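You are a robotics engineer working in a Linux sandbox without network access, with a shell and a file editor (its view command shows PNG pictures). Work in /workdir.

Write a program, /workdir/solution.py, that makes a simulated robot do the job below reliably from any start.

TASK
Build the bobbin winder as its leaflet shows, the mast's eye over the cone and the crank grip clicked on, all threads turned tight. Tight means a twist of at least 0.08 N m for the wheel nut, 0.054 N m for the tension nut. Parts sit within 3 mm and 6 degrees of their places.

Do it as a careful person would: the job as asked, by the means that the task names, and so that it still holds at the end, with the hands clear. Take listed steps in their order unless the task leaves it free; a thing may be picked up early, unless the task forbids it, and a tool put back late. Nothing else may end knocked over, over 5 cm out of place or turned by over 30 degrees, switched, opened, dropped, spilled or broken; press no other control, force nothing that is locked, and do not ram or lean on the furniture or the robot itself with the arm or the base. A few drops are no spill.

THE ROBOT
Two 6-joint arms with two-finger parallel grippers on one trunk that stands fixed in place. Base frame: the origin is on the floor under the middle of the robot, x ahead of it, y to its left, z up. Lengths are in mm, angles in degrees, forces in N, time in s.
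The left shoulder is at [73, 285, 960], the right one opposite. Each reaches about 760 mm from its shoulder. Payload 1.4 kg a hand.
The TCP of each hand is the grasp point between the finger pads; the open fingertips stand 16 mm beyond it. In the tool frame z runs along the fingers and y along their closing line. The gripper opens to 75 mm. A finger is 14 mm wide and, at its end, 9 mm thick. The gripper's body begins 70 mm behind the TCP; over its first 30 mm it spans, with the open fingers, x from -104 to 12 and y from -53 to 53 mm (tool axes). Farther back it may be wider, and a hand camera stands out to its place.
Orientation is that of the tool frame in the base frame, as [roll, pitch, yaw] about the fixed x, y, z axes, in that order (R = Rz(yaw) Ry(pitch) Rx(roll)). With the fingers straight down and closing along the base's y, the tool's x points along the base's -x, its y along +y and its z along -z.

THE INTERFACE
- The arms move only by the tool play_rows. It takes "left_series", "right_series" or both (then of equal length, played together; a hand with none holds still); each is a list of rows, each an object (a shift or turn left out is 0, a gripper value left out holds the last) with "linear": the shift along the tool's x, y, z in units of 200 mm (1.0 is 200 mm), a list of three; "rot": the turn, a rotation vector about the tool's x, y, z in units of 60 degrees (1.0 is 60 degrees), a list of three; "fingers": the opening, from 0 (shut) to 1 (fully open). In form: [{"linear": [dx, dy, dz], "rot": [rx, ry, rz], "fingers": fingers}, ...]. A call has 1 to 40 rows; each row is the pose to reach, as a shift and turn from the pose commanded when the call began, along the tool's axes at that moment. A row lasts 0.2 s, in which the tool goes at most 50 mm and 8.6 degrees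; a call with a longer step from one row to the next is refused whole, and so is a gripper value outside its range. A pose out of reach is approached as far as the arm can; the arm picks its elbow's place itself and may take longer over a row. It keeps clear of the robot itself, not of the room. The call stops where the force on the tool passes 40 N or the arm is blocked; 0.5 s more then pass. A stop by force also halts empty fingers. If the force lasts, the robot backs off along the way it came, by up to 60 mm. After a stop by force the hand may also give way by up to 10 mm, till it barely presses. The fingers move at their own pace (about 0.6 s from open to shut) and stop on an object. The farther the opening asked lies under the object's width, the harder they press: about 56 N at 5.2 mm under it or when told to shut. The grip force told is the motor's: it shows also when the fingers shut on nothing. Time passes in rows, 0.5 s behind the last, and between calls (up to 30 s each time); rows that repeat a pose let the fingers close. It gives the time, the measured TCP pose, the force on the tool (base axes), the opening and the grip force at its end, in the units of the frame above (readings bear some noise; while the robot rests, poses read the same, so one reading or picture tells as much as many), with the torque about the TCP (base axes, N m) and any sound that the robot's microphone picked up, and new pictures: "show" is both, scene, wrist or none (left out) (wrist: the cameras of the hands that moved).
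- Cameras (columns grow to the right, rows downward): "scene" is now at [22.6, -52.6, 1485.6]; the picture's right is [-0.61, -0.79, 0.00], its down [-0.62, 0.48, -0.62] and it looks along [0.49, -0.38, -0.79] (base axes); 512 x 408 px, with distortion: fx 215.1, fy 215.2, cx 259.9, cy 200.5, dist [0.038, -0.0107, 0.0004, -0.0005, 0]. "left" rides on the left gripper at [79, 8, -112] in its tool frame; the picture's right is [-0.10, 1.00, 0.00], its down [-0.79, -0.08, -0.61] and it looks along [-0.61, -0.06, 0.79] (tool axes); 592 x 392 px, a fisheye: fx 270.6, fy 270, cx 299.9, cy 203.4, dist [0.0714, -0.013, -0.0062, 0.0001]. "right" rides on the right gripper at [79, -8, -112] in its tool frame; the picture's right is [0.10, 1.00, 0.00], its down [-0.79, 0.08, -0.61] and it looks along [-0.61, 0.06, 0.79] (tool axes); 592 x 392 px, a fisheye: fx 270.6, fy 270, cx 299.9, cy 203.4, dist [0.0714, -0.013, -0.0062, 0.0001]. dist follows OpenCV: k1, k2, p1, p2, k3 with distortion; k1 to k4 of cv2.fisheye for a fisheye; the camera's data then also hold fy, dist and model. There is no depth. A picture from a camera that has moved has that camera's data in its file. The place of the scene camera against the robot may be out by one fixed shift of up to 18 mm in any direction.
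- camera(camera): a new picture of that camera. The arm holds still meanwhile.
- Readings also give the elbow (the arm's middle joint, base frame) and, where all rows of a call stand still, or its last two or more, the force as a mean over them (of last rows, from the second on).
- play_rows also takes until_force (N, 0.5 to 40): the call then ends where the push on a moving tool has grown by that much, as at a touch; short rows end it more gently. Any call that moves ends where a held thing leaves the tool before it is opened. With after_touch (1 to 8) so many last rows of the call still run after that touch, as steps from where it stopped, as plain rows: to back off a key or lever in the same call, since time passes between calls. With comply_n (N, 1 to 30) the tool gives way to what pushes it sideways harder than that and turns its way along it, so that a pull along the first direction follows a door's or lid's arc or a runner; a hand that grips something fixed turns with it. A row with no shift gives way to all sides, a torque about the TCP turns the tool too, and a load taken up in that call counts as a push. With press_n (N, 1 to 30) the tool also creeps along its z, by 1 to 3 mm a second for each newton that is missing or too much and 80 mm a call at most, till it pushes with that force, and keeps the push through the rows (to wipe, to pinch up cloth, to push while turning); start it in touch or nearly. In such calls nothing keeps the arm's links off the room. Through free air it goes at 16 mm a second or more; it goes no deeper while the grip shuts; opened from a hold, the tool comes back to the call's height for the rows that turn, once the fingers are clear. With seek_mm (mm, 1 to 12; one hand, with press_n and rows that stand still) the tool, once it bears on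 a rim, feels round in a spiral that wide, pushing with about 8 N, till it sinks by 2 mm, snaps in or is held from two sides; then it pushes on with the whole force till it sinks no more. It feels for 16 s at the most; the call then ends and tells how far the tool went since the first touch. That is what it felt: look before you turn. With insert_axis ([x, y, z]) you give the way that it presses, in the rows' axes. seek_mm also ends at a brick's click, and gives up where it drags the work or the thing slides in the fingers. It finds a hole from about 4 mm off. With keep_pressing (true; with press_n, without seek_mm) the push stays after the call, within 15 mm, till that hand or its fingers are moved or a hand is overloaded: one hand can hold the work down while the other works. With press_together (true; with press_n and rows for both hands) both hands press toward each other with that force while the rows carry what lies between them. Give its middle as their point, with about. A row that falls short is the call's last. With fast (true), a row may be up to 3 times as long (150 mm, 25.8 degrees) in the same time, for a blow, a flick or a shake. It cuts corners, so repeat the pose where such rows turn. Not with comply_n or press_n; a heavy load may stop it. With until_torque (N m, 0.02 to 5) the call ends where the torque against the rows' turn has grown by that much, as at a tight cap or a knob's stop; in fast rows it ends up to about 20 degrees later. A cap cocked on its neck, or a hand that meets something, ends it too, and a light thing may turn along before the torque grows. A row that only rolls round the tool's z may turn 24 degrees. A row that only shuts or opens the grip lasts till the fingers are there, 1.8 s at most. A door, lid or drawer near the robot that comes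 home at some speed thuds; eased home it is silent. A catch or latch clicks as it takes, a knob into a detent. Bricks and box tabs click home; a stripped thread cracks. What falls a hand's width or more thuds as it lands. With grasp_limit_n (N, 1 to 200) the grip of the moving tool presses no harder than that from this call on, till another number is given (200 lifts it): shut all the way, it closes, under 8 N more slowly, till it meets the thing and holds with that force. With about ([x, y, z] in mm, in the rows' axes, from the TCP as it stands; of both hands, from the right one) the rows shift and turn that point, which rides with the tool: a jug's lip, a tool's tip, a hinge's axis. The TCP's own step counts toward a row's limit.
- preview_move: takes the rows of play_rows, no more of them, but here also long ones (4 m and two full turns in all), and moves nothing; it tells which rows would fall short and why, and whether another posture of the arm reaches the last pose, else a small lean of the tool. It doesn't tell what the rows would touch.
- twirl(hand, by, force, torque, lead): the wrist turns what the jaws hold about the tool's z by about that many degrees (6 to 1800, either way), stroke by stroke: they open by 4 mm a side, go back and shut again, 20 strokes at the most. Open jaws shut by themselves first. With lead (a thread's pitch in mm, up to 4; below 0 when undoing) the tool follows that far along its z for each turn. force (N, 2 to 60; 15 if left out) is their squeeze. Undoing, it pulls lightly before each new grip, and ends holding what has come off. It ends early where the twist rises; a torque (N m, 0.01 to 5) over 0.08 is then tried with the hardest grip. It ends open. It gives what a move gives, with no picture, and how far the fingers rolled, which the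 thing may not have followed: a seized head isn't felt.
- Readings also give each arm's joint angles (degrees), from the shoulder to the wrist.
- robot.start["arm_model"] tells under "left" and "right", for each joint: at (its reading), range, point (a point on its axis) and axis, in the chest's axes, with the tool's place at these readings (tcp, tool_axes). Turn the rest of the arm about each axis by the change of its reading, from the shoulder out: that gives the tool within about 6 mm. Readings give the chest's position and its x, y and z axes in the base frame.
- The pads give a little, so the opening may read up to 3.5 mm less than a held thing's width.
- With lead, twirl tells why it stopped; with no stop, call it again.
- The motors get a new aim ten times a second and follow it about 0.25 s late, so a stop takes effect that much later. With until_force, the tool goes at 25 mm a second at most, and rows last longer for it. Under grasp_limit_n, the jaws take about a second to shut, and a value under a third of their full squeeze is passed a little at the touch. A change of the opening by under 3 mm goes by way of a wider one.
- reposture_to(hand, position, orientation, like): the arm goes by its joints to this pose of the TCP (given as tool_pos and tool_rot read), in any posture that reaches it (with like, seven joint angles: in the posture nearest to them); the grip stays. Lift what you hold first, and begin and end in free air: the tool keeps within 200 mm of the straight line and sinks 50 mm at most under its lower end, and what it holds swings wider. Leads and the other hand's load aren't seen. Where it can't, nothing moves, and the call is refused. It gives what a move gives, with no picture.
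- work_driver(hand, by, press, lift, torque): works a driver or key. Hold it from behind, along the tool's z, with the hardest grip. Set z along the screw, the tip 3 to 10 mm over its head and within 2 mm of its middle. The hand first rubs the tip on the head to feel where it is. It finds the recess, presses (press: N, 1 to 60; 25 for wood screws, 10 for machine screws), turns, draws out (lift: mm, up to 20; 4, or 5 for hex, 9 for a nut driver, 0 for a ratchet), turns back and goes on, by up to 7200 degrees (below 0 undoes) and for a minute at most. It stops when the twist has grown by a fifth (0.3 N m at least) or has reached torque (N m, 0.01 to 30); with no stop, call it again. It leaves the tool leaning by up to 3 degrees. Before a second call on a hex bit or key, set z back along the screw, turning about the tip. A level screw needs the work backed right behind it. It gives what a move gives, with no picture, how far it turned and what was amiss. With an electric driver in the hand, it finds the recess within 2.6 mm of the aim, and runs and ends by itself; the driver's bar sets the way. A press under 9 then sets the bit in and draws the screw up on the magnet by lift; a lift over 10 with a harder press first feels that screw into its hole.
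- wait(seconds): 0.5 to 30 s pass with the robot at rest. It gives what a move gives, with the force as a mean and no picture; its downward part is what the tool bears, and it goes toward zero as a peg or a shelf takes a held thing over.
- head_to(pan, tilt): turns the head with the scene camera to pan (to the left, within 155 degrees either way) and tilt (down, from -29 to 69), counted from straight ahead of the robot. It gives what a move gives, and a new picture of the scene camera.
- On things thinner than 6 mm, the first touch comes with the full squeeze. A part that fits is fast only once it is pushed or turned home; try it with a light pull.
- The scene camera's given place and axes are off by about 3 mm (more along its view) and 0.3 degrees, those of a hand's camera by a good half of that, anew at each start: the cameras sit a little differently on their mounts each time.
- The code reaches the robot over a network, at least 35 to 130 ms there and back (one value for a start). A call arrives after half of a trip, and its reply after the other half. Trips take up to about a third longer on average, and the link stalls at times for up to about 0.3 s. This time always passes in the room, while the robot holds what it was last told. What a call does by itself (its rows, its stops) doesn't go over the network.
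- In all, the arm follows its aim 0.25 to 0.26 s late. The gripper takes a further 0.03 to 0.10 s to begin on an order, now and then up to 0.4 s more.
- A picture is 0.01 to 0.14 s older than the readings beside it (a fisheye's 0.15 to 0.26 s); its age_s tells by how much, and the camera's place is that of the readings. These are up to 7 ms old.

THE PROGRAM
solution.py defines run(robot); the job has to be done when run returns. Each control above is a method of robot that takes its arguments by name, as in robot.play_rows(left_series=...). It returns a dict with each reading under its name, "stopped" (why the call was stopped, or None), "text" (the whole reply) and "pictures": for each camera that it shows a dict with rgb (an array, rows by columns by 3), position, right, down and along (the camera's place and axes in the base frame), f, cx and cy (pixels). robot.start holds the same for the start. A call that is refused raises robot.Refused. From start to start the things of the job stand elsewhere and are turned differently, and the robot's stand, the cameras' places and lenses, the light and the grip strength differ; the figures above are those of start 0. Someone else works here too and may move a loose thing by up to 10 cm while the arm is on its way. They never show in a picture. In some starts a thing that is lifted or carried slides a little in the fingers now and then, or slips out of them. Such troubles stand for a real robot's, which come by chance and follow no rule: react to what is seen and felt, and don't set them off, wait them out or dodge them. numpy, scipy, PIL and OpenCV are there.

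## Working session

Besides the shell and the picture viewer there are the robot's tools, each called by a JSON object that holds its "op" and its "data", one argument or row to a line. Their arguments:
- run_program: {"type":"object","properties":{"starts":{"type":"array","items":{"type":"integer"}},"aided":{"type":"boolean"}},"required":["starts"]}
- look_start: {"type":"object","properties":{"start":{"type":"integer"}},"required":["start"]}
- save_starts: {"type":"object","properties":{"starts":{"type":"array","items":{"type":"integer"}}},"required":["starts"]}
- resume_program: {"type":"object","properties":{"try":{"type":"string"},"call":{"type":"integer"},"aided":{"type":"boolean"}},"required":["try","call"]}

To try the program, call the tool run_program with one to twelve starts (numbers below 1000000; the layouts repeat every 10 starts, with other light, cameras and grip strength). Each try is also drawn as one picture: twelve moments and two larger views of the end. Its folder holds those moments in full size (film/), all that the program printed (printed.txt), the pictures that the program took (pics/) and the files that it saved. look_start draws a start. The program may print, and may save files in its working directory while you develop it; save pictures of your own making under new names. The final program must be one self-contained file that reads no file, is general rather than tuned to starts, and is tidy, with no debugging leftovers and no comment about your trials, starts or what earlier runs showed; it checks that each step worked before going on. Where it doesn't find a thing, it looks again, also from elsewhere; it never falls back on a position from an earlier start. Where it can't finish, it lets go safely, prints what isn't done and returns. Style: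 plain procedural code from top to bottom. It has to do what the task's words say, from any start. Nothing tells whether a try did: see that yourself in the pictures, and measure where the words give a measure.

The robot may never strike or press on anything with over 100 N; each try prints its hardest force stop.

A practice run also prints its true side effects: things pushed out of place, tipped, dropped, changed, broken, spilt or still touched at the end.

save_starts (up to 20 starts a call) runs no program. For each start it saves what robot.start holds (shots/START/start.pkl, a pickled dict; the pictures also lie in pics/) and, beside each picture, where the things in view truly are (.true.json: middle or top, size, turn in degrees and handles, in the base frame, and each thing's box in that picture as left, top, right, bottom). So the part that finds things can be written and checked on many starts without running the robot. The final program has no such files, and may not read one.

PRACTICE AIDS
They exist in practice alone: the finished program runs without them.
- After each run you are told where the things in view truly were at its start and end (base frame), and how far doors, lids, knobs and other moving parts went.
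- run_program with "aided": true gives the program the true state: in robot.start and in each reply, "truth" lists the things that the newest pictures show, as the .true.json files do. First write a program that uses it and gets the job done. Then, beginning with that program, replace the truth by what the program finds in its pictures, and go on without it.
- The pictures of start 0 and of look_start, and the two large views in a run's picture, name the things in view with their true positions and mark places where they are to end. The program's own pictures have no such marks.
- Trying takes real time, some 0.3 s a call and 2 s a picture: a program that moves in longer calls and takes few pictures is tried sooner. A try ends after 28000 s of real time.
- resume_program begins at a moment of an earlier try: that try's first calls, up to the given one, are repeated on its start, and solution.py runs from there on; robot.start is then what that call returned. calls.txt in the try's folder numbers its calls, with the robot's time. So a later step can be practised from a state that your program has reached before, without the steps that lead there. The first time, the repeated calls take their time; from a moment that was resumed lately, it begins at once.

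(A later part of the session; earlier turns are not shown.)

```bash
cd /workdir; cat src/h_handle.py
```

```text
# ------------------------------------------------------------------ making sure of a thing

HOLDERS = {"washer": "board", "disc": "board", "rod": "block"}


def recalibrate():
    calibrate()
    for thing in job.things:
        if thing.seat is not None:
            thing.T = job.base.T @ thing.seat


def find_base_again():
    """Looks for the base round its last place. If it has moved, the earlier sightings keep the old site."""
    views = []
    for distance, search in ((260, 20), (380, 110), (380, 110)):
        views.append(look_at(job.base.T[:3, 3] + PLATE * UP, distance, before=views))
        found = sight_base(views[-1], search, keep=False)
        if found.good:
            moved = step_of(inv(job.base.T) @ found.T)
            if norm(moved[2:5] * (2, 1, 1)) > 6:
                old = Record(T=job.base.T)
                for sighting in job.sightings:
                    sighting.site = old if sighting.site is job.base else sighting.site
                job.base.T = old.T @ motion(moved * (0, 0, 1, 1, 1, 0))
            remember(found, job.base)
            return recalibrate()
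    raise Trouble("the base was not found")


def find_again(thing):
    """Looks for a thing that isn't where it was: round that place first, then all over the bench."""
    last, thing.T, thing.seat = thing.T, None, None
    holder = next((t for t in job.things if t.kind == HOLDERS.get(thing.kind)), None)
    views = [] if last is None else [look_at(np.r_[last[:2, 3], TABLE], 260)]
    for more in (list, scan_bench):
        views += more()
        if views and holder:
            stood, holder.T = holder.T, None
            holder.T = holder.T if find(views, holder) else stood
        if views and find(views, thing):
            return
    raise Trouble(f"the {thing.kind} was not found")


def inspect_mast(mast, hands):
    """Settles the lying mast's pose with three pictures by one hand; tells whether it is still there."""
    last, views = mast.T, [look_at(middle_of(mast), 230, hands, skip=[mast])]
    for _ in range(2):
        views.append(look_at(middle_of(mast), 230, [views[0].hand], views, [mast]))
    guesses = polish_mast(views, mast, last) + [g for g in guesses_about(views, mast) if norm((g.T - last)[:3, 3]) < 60]
    best = max(guesses, key=lambda guess: guess.rating, default=Record(rating=0, T=last, doubt=mast.doubt))
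    mast.T, mast.doubt = best.T, best.doubt
    return best.rating > 0.72


def inspect(thing, hands=HANDS):
    """Makes sure of a loose thing's pose with a close look from above, and from another side if need be."""
    views = []
    if thing.T is not None and thing.kind == "mast":
        if inspect_mast(thing, hands):
            return
    elif thing.T is not None:
        suppose(thing, thing.T, 4)
        for _ in range(2):
            views.append(look_at(middle_of(thing), 190, hands, views, [thing]))
            if thing.kind == "wheel" and sight(views[-1], thing, 10).good:
                turn_to_crank(views, thing)
            if sight(views[-1], thing, 10).good:
                return
    find_again(thing)


def anchor(view, keep=True, usual=np.eye(4)):
    """Corrects a picture's camera pose by the base in it, or else by the usual offset.

    Gives the base's offset as the arm reads it, and whether the base is missing where it should show.
    """
    found = sight_base(view, keep=keep)
    offset = found.T @ inv(job.base.T) if found.score > 0.5 and found.count > 25 else usual
    view.T = inv(offset) @ view.T
    return offset, found.score <= 0.5 and found.count > 90


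def set_seat(thing, T):
    thing.T, thing.seat = T, inv(job.base.T) @ T


def sight_crank(view, within):
    """Corrects how the wheel on its axle is turned; tells whether the crank pin showed."""
    wheel = first("wheel")
    wheel.T = job.base.T @ shift(*AXLE, STEPS[1].rest) @ turn("z", heading(wheel.seat[:3, 0]))
    if not turn_to_crank([view], wheel, within):
        wheel.T = job.base.T @ wheel.seat
        return False
    set_seat(wheel, wheel.T)
    return True


def inspect_crank():
    views, wheel = [], first("wheel")
    for _ in range(3):
        views.append(look_at(middle_of(wheel) + 10 * UP, 190, HANDS, views, [wheel]))
        anchor(views[-1])
        if sight_crank(views[-1], 180):
            return
    raise Trouble("the crank pin was not found")


def rod_pose():
    return job.base.T @ shift(*HOLE, STEPS[11].rest)


def sight_rod(view):
    """Corrects how the rod leans in its wide hole."""
    rod = first("rod")
    leans = [(0, 0)] + [(3.3, way) for way in range(0, 360, 60)] + [(6.3, way) for way in range(0, 360, 30)]
    fits = [fit(view, rod.shape, rod_pose() @ turn("z", way) @ turn("y", angle), (1.2, 1.2, 0.1, 0.4, 0.4, 0.3), 0, others(rod, rod.T[:3, 3]))
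            for angle, way in leans]
    found = max(fits, key=lambda f: f.score - 0.012 * lean(inv(rod_pose()) @ f.T))
    if found.score > 0.42 and found.count > 15:
        set_seat(rod, found.T)


def held_doubt(part, hand):
    """How a part may lie otherwise in the fingers, and the likeliest shift. Its distance from the camera hardly shows, and is kept."""
    ray = unit(part.grasped[:3, 3] - mount(hand)[:3, 3])
    likely, unlikely = 1.5 * np.cross(ray, (0, 1, 0)), 0.25 * ray
    if part.kind == "mast":
        likely, unlikely = 2 * part.axis, 0.5 * np.cross(part.axis, (0, 1, 0))
    moves = np.array([(0, 0, 0, *likely), (0, 0, 0, *unlikely), (0, 0, 0, 0, 1, 0), (0.5, 0, 0, 0, 0, 0), (0, 1, 0, 0, 0, 0), (0, 0, 0.5, 0, 0, 0)])
    steps = step_of(inv(part.grasped) @ shift(0, 0, PAD) @ motion(moves) @ shift(0, 0, -PAD) @ part.grasped)
    spin = np.diag([0, 0, 2.0 * (part.kind in ("mast", "wheel")), 0, 0, 0]) ** 2
    return steps.T @ steps + spin + 1e-4 * np.eye(6), likely


def sight_held(view, part, touching=False):
    """Corrects the pose of a part in the hand, which may have slid or, if it is long, swung there on the way."""
    if not has_hold(view.hand):
        raise Trouble(f"the {part.kind} has left the hand")
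    T, (doubt, likely) = view.T @ inv(mount(view.hand)), held_doubt(part, view.hand)
    cover, pads = others(part, T[:3, 3]), T @ shift(0, 0, PAD)
    shares = np.array([0, 1, -1, 2, -2] if part.kind == "mast" else [0, 1, -1])
    fits = [fit(view, part.shape, T @ shift(*share * likely) @ part.grasped, doubt, 0, cover) for share in shares]
    found = fits[np.argmax([f.score for f in fits] - 0.04 * abs(shares))]
    if found.score < 0.75 * part.clearness and not touching:
        swings = (0, -7, 7, -15, 15, -25, 25) if part.kind in ("mast", "cone", "rod", "wheel") else (0,)
        slips = [(down, angle) for down in (0, 3, 6, 10) for angle in swings if down or angle]
        fits = [fit(view, part.shape, shift(0, 0, -down) @ pads @ turn("y", angle) @ inv(pads) @ T @ part.grasped, 2 * doubt, 0, cover)
                for down, angle in slips]
        again = fits[np.argmax([f.score for f in fits] - abs(np.array(slips)) @ (0.004, 0.004))]
        if again.score > max(found.score + 0.2, 0.5):
            part.slid += norm(((inv(T) @ again.T) - part.grasped)[:3, 3])
            found, part.grasped = again, inv(T) @ again.T
    part.in_hand = inv(T) @ found.T
    return found


# ------------------------------------------------------------------ taking and laying down

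def note_hold(part, before, grasp):
    """Notes a part's pose in the hand once the pads have closed: in their middle, and square to them."""
    pad = apply(grasp, (0, 0, PAD))
    axis = before[:3, :3] @ (UP if norm(pad[:2]) < 5 else np.r_[MAST_EYE, 0])
    part.axis, part.clearness, part.slid = unit(axis * (1, 0, 1)), 0.5, 0.0
    square = shift(0, 0, PAD) @ aligned(axis, part.axis) @ shift(0, 0, -PAD)
    part.in_hand = part.grasped = square @ shift(0, -apply(before, pad)[1], 0) @ before


def pick(hand, part, grasp, lift=True):
    """Takes a part in this grasp, and lifts it."""
    arm, width, height = job.arms[hand], GRIPS[part.kind][0], middle_of(part)[2]
    travel(hand, backed_off(tools_for(part, part.T, grasp)), width + MARGIN)
    touch = over_floor(part.T @ grasp, part)[0] > 1
    for search in (8, 4, 3, 3):
        seen, part.T = part.T, shift(0, 0, height - middle_of(part)[2]) @ part.T
        found = fit_thing(look(hand), part, search)
        part.T = found.T if found.good else seen
        if not found.good and search > 4 and part.seat is None:
            raise Trouble(f"the {part.kind} isn't where it was")
        target = tools_for(part, part.T, grasp)
        if norm((tool(hand) - shift(0, 0, 4 * touch) @ target)[:3, 3] * (1, 1, 1 - 0.6 * touch)) < 1.6:
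            break
        arrive(hand, shift(0, 0, 4 * touch) @ target)
    if touch:
        land(hand, target, PAD * UP, 2)
        relax(hand)
    before = inv(tool(hand)) @ part.T
    grip(hand, 0)
    if not (has_hold(hand) and 0.6 * width - 2 < arm.width < 1.3 * width + 7):
        raise Trouble(f"the fingers missed the {part.kind}")
    note_hold(part, before, grasp)
    arm.holds = part
    if lift:
        part.seat = None
        slide(hand, shift(0, 0, LIFT) @ tool(hand), 8)
        part.clearness = sight_held(look(hand), part).score


def back_away(hand):
    """Draws the hand a little away from where it is, on the freest of a few ways."""
    T = tool(hand)
    ways = np.array([backed_off(T), T @ shift(0, 0, -30), shift(0, 0, 35) @ T, shift(*25 * unit(shoulder(hand) - T[:3, 3]) + 12 * UP) @ T])
    gaps = gaps_at(hand, ways, job.arms[hand].width, obstacles(hand), load_of(hand)).min(-1)
    slide(hand, ways[np.argmax(np.minimum(gaps, 1))], 10)


def let_go(hand):
    """Opens the hand where it is and draws it away."""
    arm = job.arms[hand]
    relax(hand)
    if arm.holds:
        arm.holds.T = where(arm.holds)
    grip(hand, arm.width + MARGIN)
    arm.holds = None
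    back_away(hand)


def lay_down(hand, part, T):
    """Lays the held part on the table in the pose T."""
    travel(hand, shift(0, 0, 25) @ T @ inv(part.in_hand))
    sight_held(look(hand), part)
    slide(hand, shift(0, 0, 6) @ T @ inv(part.in_hand), 6)
    land(hand, T @ inv(part.in_hand), PAD * UP, 2)
    let_go(hand)
    suppose(part, T, 3)


def put_away(hand):
    """Lays the held part on a free place."""
    part = job.arms[hand].holds
    places = free_places(part, 60)
    costs = rate_putting(hand, part, inv(part.in_hand)[None], places)[0]
    if costs.min() > HOPELESS:
        raise Trouble(f"there is no place for the {part.kind}")
    lay_down(hand, part, places.poses[np.argmin(costs)])


def move_aside(part, plan):
    pick(plan.hand, part, plan.grasp)
    lay_down(plan.hand, part, plan.to)


def fetch(part, step):
    """Takes the part in a grasp that suits its step. What hinders is laid aside, and so is the part if it needs another grasp."""
    for _ in range(5):
        if part.seat is None:
            nearest = rate_carrying(part, part.T, goal_of(step, part))[0] if part.T is not None else None
            inspect(part, [nearest.hand] if nearest and nearest.cost < HOPELESS else HANDS)
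        else:
            suppose(part, part.T, 2, 0.5, 1)
        hinders = hindrance(part)
        if hinders:
            inspect(hinders)
            detour = plan_detour(hinders, None)
            if detour:
                move_aside(hinders, detour)
                continue
        goal = goal_of(step, part)
        plan = rate_carrying(part, part.T, goal)[0]
        detour = plan_detour(part, goal) if plan.cost > 40 and part.seat is None else None
        if detour and detour.cost + detour.onward + 10 < plan.cost:
            move_aside(part, detour)
        elif plan.cost < HOPELESS:
            pick(plan.hand, part, plan.grasp, part.seat is None or part.kind == "mast")
            return plan.hand
        else:
            break
    raise Trouble(f"no hand can bring the {part.kind} to its place")


# ------------------------------------------------------------------ fitting a part on

def plan_work(hand, part, step, attempt):
    """Chooses how the held part is turned on its way in, differently at each attempt, and how far a nut is turned in a stroke."""
    goal = goal_of(step, part)
    costs = rate_putting(hand, part, inv(part.in_hand)[None], goal)[0]
    best = np.argmin((with_stroke(costs) if step.twist else costs) + job.rng.uniform(0, 6 * attempt, len(costs)))
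    if costs[best] > HOPELESS:
        raise Trouble(f"the {part.kind} can't be brought to its place in this grasp")
    stroke = 10.0 * max(np.argmin(np.r_[costs[best - np.arange(1, 17)] < costs[best] + 25, False]), 4) if step.twist else 0.0
    T = where(part) if part.seat is not None and not step.twist else goal.poses[best]
    return Record(hand=hand, part=part, step=step, yaw=yaw_on_base(T), stroke=stroke, offset=np.eye(4), error=np.zeros(3),
                  mouth=mouth_of(step), seat=step.rest - step.mouth, clear={"crank grip": 20.0, "seat": 34.0}.get(step.kind, 14.0))


def yaw_on_base(T):
    return heading((inv(job.base.T) @ T)[:3, 0])


def mouth_of(step):
    return pose(job.base.T[:3, :3], apply(first(step.host).T, (*step.at, step.mouth)))


def foot_of(work):
    """The place of the held part's foot, from the mouth."""
    return apply(inv(work.mouth) @ where(work.part) @ turn("z", -work.yaw), work.error)


def tool_over(work, place, turned=0.0):
    """The tool's pose with the held part's foot at this place, and turned clockwise by so many degrees."""
    return work.mouth @ pose(place=place) @ turn("z", -turned) @ shift(*-work.error) @ turn("z", work.yaw) @ inv(work.part.in_hand)


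def measure(work, touching=False):
    """Corrects the mouth, and the part's pose in the hand, by a new picture; gives the foot's place."""
    view = look(work.hand)
    work.offset, missing = anchor(view, not touching, work.offset)
    above = foot_of(work)[2] > work.clear - 8
    if missing and above:
        raise Trouble("the base isn't where it was")
    if above and work.part.kind == "crank grip":
        sight_crank(view, 40)
    if above and work.part.kind == "seat":
        sight_rod(view)
    sight_held(view, work.part, touching)
    work.mouth = work.offset @ mouth_of(work.step)
    return foot_of(work)


def bear_down(work, newtons):
    push_down(work.hand, work.part.in_hand[:3, 3], newtons)


def rub(work, middle, radius, newtons=2.5):
    """Presses the part down and rubs its foot to and fro through this middle, in all directions."""
    beat = np.arange(1, 40)[:, None] * np.pi / 3
    angle = beat / 13 + job.rng.uniform(0, np.pi)
    way = np.hstack([np.cos(angle), np.sin(angle), 0 * angle]) * (beat < beat[-1])
    twist = 5 * np.sin(beat[:, 0] * 4 / 13) * (work.part.kind == "mast")
    tools = pose(place=radius * np.sin(beat) * way) @ tool_over(work, (*middle[:2], foot_of(work)[2]), twist)
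    force_through(work.hand, loaded(work.hand, tools, work.part.in_hand[:3, 3], newtons * (0.2 * np.cos(beat - 0.5) * way - UP)))


def withdraw(work):
    """Lifts the part off the mouth, gently. If it doesn't come, it counts as mounted."""
    relax(work.hand)
    foot = foot_of(work)
    for height in np.linspace(foot[2], work.clear, int((work.clear - foot[2]) / 9) + 2)[1:]:
        press(work.hand, tool_over(work, (*foot[:2], height), turned_by(work)), 3)
        if foot_of(work)[2] < height - 11:
            set_seat(work.part, inv(work.offset) @ where(work.part))
            raise Trouble(f"the {work.part.kind} is stuck")
    work.part.seat = None


def has_entered(work):
    if -3.5 < foot_of(work)[2] < -2:
        bear_down(work, 4)
    return foot_of(work)[2] < -3.5


def lower_cone(work):
    """The cone's wide mouth needs no search: it is led down by sight and centred over its seat. Tells whether it got there."""
    aim = np.zeros(3)
    for height in work.seat + np.array([50, 32, 16, 5, -1]):
        press(work.hand, tool_over(work, aim + height * UP), 4)
        foot = measure(work, True)
        if foot[2] > height + 8:
            return False
        aim = np.clip(aim - 0.6 * foot, -4, 4) * (1, 1, 0)
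    return True


def lower(work):
    """Lowers the entered part bit by bit; where it snags, it is pressed harder and rubbed.

    Tells whether it got to its seat or, the first time, so far in that it can be left to drop there.
    """
    kind, snags = work.part.kind, 0
    if kind == "seat":
        set_seat(first("rod"), rod_pose())
        work.mouth = work.offset @ mouth_of(work.step)
    middle = np.clip(0.5 * foot_of(work), -1.5, 1.5) * (1, 1, 0) * (kind != "seat")
    for _ in range(30):
        before = foot_of(work)[2]
        if before - work.seat > 3:
            press(work.hand, tool_over(work, middle + max(before - 9, work.seat - 1) * UP), 3)
            if before - foot_of(work)[2] > 3:
                continue
        bear_down(work, (4 if before - work.seat < 5 else 3) + 2 * snags)
        foot = measure(work, True)
        astray = norm(foot[:2]) > (6.5 if kind == "spring" else 12)
        if foot[2] - work.seat < 1.8 - min(GRIPS[kind][1][0], 0) + 0.5 * snags:
            return not astray
        if before - foot[2] < 2:
            snags += 1
            if snags > (3 if foot[2] < -6 else 1):
                return foot[2] < (-14 if kind == "mast" else -8) and not astray and work.part.seat is None
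            rub(work, middle * (snags % 2 == 0), 1.5 + 0.5 * snags, 2 + 0.5 * snags)
    return False


def has_clicked():
    return [sound for sound in job.heard if sound in ("heard: snap", "heard: pop")][-1:] == ["heard: snap"]


def click_on(work):
    """Presses the crank grip until it clicks; the wheel may have turned along."""
    for newtons in (4, 8, 14, 22):
        bear_down(work, newtons)
        if has_clicked():
            foot, wheel = measure(work, True), first("wheel")
            set_seat(wheel, wheel.T @ turn("z", heading(apply(inv(wheel.T) @ mouth_of(work.step), foot))))
            return True
    return False


def goes_home(work):
    """Whether the part that is pressed on the mouth has entered, and could then be brought to its seat."""
    return has_entered(work) and {"crank grip": click_on, "cone": lower_cone}.get(work.part.kind, lower)(work)


def turned_by(work):
    """How far the hand has turned clockwise from the start of its stroke."""
    return wrap(work.yaw - heading((inv(work.mouth) @ where(work.part))[:3, 0]) - 80) + 80


def swing(work, place, to, sink=0.0, newtons=0.0, **options):
    """Turns the hand about the nut's axis to this point of its stroke; meanwhile it sinks and presses."""
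    share = np.linspace(0, 1, int(abs(to - turned_by(work)) / 7.4) + 2)[1:]
    tools = tool_over(work, place - sink * share[:, None] * UP, to + (turned_by(work) - to) * (1 - share))
    return force_through(work.hand, loaded(work.hand, tools, work.part.in_hand[:3, 3], -newtons * UP), **options)


def holds_fast(work):
    """Tries with a light pull whether the nut has caught its thread."""
    relax(work.hand)
    before = measure(work, True)
    press(work.hand, shift(0, 0, 9) @ tool(work.hand))
    return measure(work, True)[2] - before[2] < 2.5


def catches(work, middle):
    """Turns the nut that is pressed on the thread by a stroke; tells whether it has caught."""
    rub(work, middle, 1.0)
    swing(work, np.r_[middle[:2], foot_of(work)[2]], work.stroke, newtons=2.5)
    return holds_fast(work)


def tighten(work):
    """Turns the nut that has caught, stroke by stroke, until the twist rises early in a stroke that follows a stop."""
    hand, nut, stopped = work.hand, work.part, False
    relax(hand)
    place = foot_of(work) * (0.5, 0.5, 1)
    for _ in range(int(4500 / work.stroke)):
        set_seat(nut, mouth_of(work.step) @ shift(0, 0, place[2]))
        grip(hand, GRIPS[nut.kind][0] + 10)
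        swing(work, place, 0)
        grip(hand, 0, 35)
        if job.arms[hand].width < 0.7 * GRIPS[nut.kind][0]:
            break
        reply = swing(work, place, work.stroke, work.stroke / 360, until_torque=2.5 * work.step.twist)
        if reply["stopped"] and stopped and turned_by(work) < 60 and measure(work, True)[2] - work.seat < 3:
            return
        stopped, place[2] = bool(reply["stopped"]), max(place[2] - turned_by(work) / 360, work.seat - 0.5)
    raise Trouble(f"the {nut.kind} didn't get tight")


def likeliest(errors, belief):
    """The middle of the densest cluster of weighted errors."""
    near = np.exp(-0.5 * np.sum((errors[:300, None, :2] - errors[:, :2]) ** 2, -1) / 0.7 ** 2) * belief
    weights = near[np.argmax(near.sum(1))]
    return weights @ errors / weights.sum()


def likely_errors(work):
    """Samples of how far the held part's foot may lie from where it seems: mostly along the camera's ray, or where the mast swings."""
    T, along, aside = inv(work.mouth) @ tool(work.hand), 1.2 + 0.3 * work.part.slid, 0.35
    way = unit(foot_of(work) - (T @ mount(work.hand))[:3, 3])
    if work.part.kind == "mast":
        way, along, aside = np.cross(T[:3, 1], UP), along + 0.8, 0.7
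    return aside * job.rng.standard_t(3, (2000, 3)) + along * job.rng.standard_t(3, (2000, 1)) * way


def search_mouth(work):
    """Lands the held part on the mouth, and rubs it over the rim where it doesn't drop in; tells whether it went home or caught.

    A picture hardly tells how far along the camera's ray the part lies. The height of a touch does, and each miss
    rules some errors out.
    """
    hand, twist, errors = work.hand, work.step.twist, likely_errors(work)
    belief, drift = np.ones(len(errors)), np.zeros(3)
    for attempt in range(7):
        follow(hand, way_down(hand, tool_over(work, 5 * UP - drift), 7))
        if not attempt:
            drift = np.clip(0.5 * measure(work), -1.5, 1.5) * (1, 1, 0)
        land(hand, tool_over(work, -drift), work.part.in_hand[:3, 3], 2.5)
        if not twist and goes_home(work):
            return True
        foot = measure(work, True)
        drift = np.clip(drift + 0.4 * foot, -2.5, 2.5) * (1, 1, 0)
        belief = belief * (np.exp(-0.5 * ((foot - work.error + errors)[:, 2] - 0.1) ** 2 / 0.7 ** 2) + 0.1)
        work.error, middle = likeliest(errors, belief), -0.5 * drift
        if twist and norm(foot_of(work)[:2]) < 2 and catches(work, middle):
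            return True
        for radius in (2, 2.7) if not twist and foot_of(work)[2] > -5 else ():
            rub(work, middle, radius + 0.2 * attempt)
            if goes_home(work):
                return True
            middle = np.clip(middle - 0.6 * foot_of(work), -3.5, 3.5)
        belief = belief * (1 - 0.6 * np.exp(-0.5 * np.sum((errors - work.error)[:, :2] ** 2, 1) / (0.6 if twist else 1.0) ** 2))
        work.error = likeliest(errors, belief)
        withdraw(work)
        slide(hand, tool_over(work, work.clear * UP), 14)
        measure(work)
    return False


def put_on(work):
    """Brings the held part to its seat, from where it already is if it has been let go there; a nut only onto its thread."""
    step, job.heard = work.step, []
    if work.part.seat is not None:
        measure(work, True)
        if holds_fast(work) if step.twist else goes_home(work):
            return
        withdraw(work)
    travel(work.hand, tool_over(work, (step.top - step.mouth + work.clear) * UP))
    measure(work)
    if not (lower_cone if step.kind == "cone" else search_mouth)(work):
        withdraw(work)
        raise Trouble(f"the {step.kind} didn't go on")


def is_seated(part, step, views):
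    """Looks from up to three sides whether the part that was let go sits in its place; if not, notes where it is."""
    rises, yaw, scores = np.arange(0, 2 + step.mouth - step.rest, 3.0), yaw_on_base(part.T), 0
    doubt = {"cone": (1, 1, 1.5, 2, 2, 0.7), "mast": (1.5, 1.5, 4, 0.6, 0.6, 1)}.get(part.kind, (1, 1, 1.5, 0.6, 0.6, 1))
    yaw = 90 * np.round(yaw / 90) if part.kind == "mast" else yaw
    for count in (1, 2, 3):
        set_seat(part, mouth_of(step) @ shift(0, 0, step.rest - step.mouth) @ turn("z", yaw))
        if len(views) < count:
            views.append(look_at(middle_of(part), 200, HANDS, views, [part]))
        anchor(views[-1])
        cover = others(part, part.T[:3, 3])
        fits = [fit(views[-1], part.shape, part.T @ shift(0, 0, rise), doubt, 0, cover) for rise in rises]
        scores = scores + np.array([found.score * (found.count > 15) for found in fits])
        if scores[0] > 0.42 * count and scores[0] > scores.max() - 0.12 * count and norm((fits[0].T - part.T)[:3, 3]) < 2.5:
            set_seat(part, fits[0].T)
            return True
    if scores.max() > 3 * 0.42:
        set_seat(part, fits[np.argmax(scores)].T)
        return False
    seat = part.T
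    job.unknown = [(s, 0.0) for s in placed(part.shape, seat)]
    try:
        find_again(part)
    except Trouble:
        print(f"The {part.kind} shows poorly in its place, and nowhere else.")
        set_seat(part, seat)
    job.unknown = []
    return part.seat is not None


def eye_is_over_cone(mast):
    """Looks which way the mounted mast's arm points, and notes it."""
    views, scores = [], 0
    poses = job.base.T @ shift(*SOCKET, STEPS[-1].rest) @ turn("z", np.arange(0, 360, 90))
    for _ in range(2):
        views.append(look_at(apply(mast.T, (0, 0, MAST_TOP - 30)), 210, HANDS, views, [mast]))
        anchor(views[-1])
        scores = scores + np.array([fit(views[-1], mast.shape[2:], T, (1, 1, 4, 1, 1, 2), 5).score for T in poses])
    best = np.argmax(scores + 0.3 * (np.sum(poses[:, :3, 0] * mast.T[:3, 0], 1) > 0.7))
    set_seat(mast, poses[best])
    mast.wrong_yaws += [90 * best] if best else []
    return best == 0


def fit_on(part, step, attempt):
    """One attempt at a step of the leaflet; tells whether the part then sits in its place."""
    hand = next((hand for hand in HANDS if job.arms[hand].holds is part), None)
    if not hand and part.seat is None and part.T is not None and norm((part.T - mouth_of(step))[:2, 3]) < 20:
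        seated = is_seated(part, step, []) and not step.twist
    else:
        if step.host == "wheel" and not hand:
            inspect_crank()
        work = plan_work(hand or fetch(part, step), part, step, attempt)
        put_on(work)
        if step.twist:
            tighten(work)
        set_seat(part, mouth_of(step) @ shift(0, 0, work.seat) @ turn("z", work.yaw))
        let_go(work.hand)
        seated = step.kind == "crank grip" and has_clicked() or is_seated(part, step, [look(work.hand)])
    recalibrate()
    if step.kind == "crank grip":
        return seated and has_clicked()
    return seated and (step.kind != "mast" or eye_is_over_cone(part))


def recover(keep=None):
    """Gets both hands clear after trouble, and free of any part but keep."""
    for hand, arm in job.arms.items():
        part = arm.holds
        try:
            if part and part.seat is None and has_hold(hand):
                if part is not keep:
                    put_away(hand)
            elif part or not is_parked(hand):
                let_go(hand)
        except Trouble as trouble:
            print(f"The {hand} hand didn't get clear: {trouble}")


def do_step(step):
    part = next(thing for thing in job.things if thing.kind == step.kind and not thing.done)
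    for attempt in range(8):
        try:
            if attempt:
                find_base_again()
            part.done = fit_on(part, step, attempt)
            if part.done:
                return
        except Trouble as trouble:
            print(f"Trying the {step.kind} again: {trouble}")
            recover(part if attempt % 2 == 0 or part.kind == "rod" else None)
    raise Trouble(f"the {step.kind} could not be fitted")


def run(robot):
    to_do = list(STEPS)
    try:
        wake(robot)
        find_parts(survey_room())
        job.unknown = []
        while to_do:
            do_step(to_do[0])
            to_do.pop(0)
    except Trouble as trouble:
        print(f"Not done ({trouble}):", ", ".join(step.kind for step in to_do))
        recover()
    for hand in HANDS:
        try:
            park(hand)
        except Trouble as trouble:
            print(f"The {hand} hand isn't parked: {trouble}")
```

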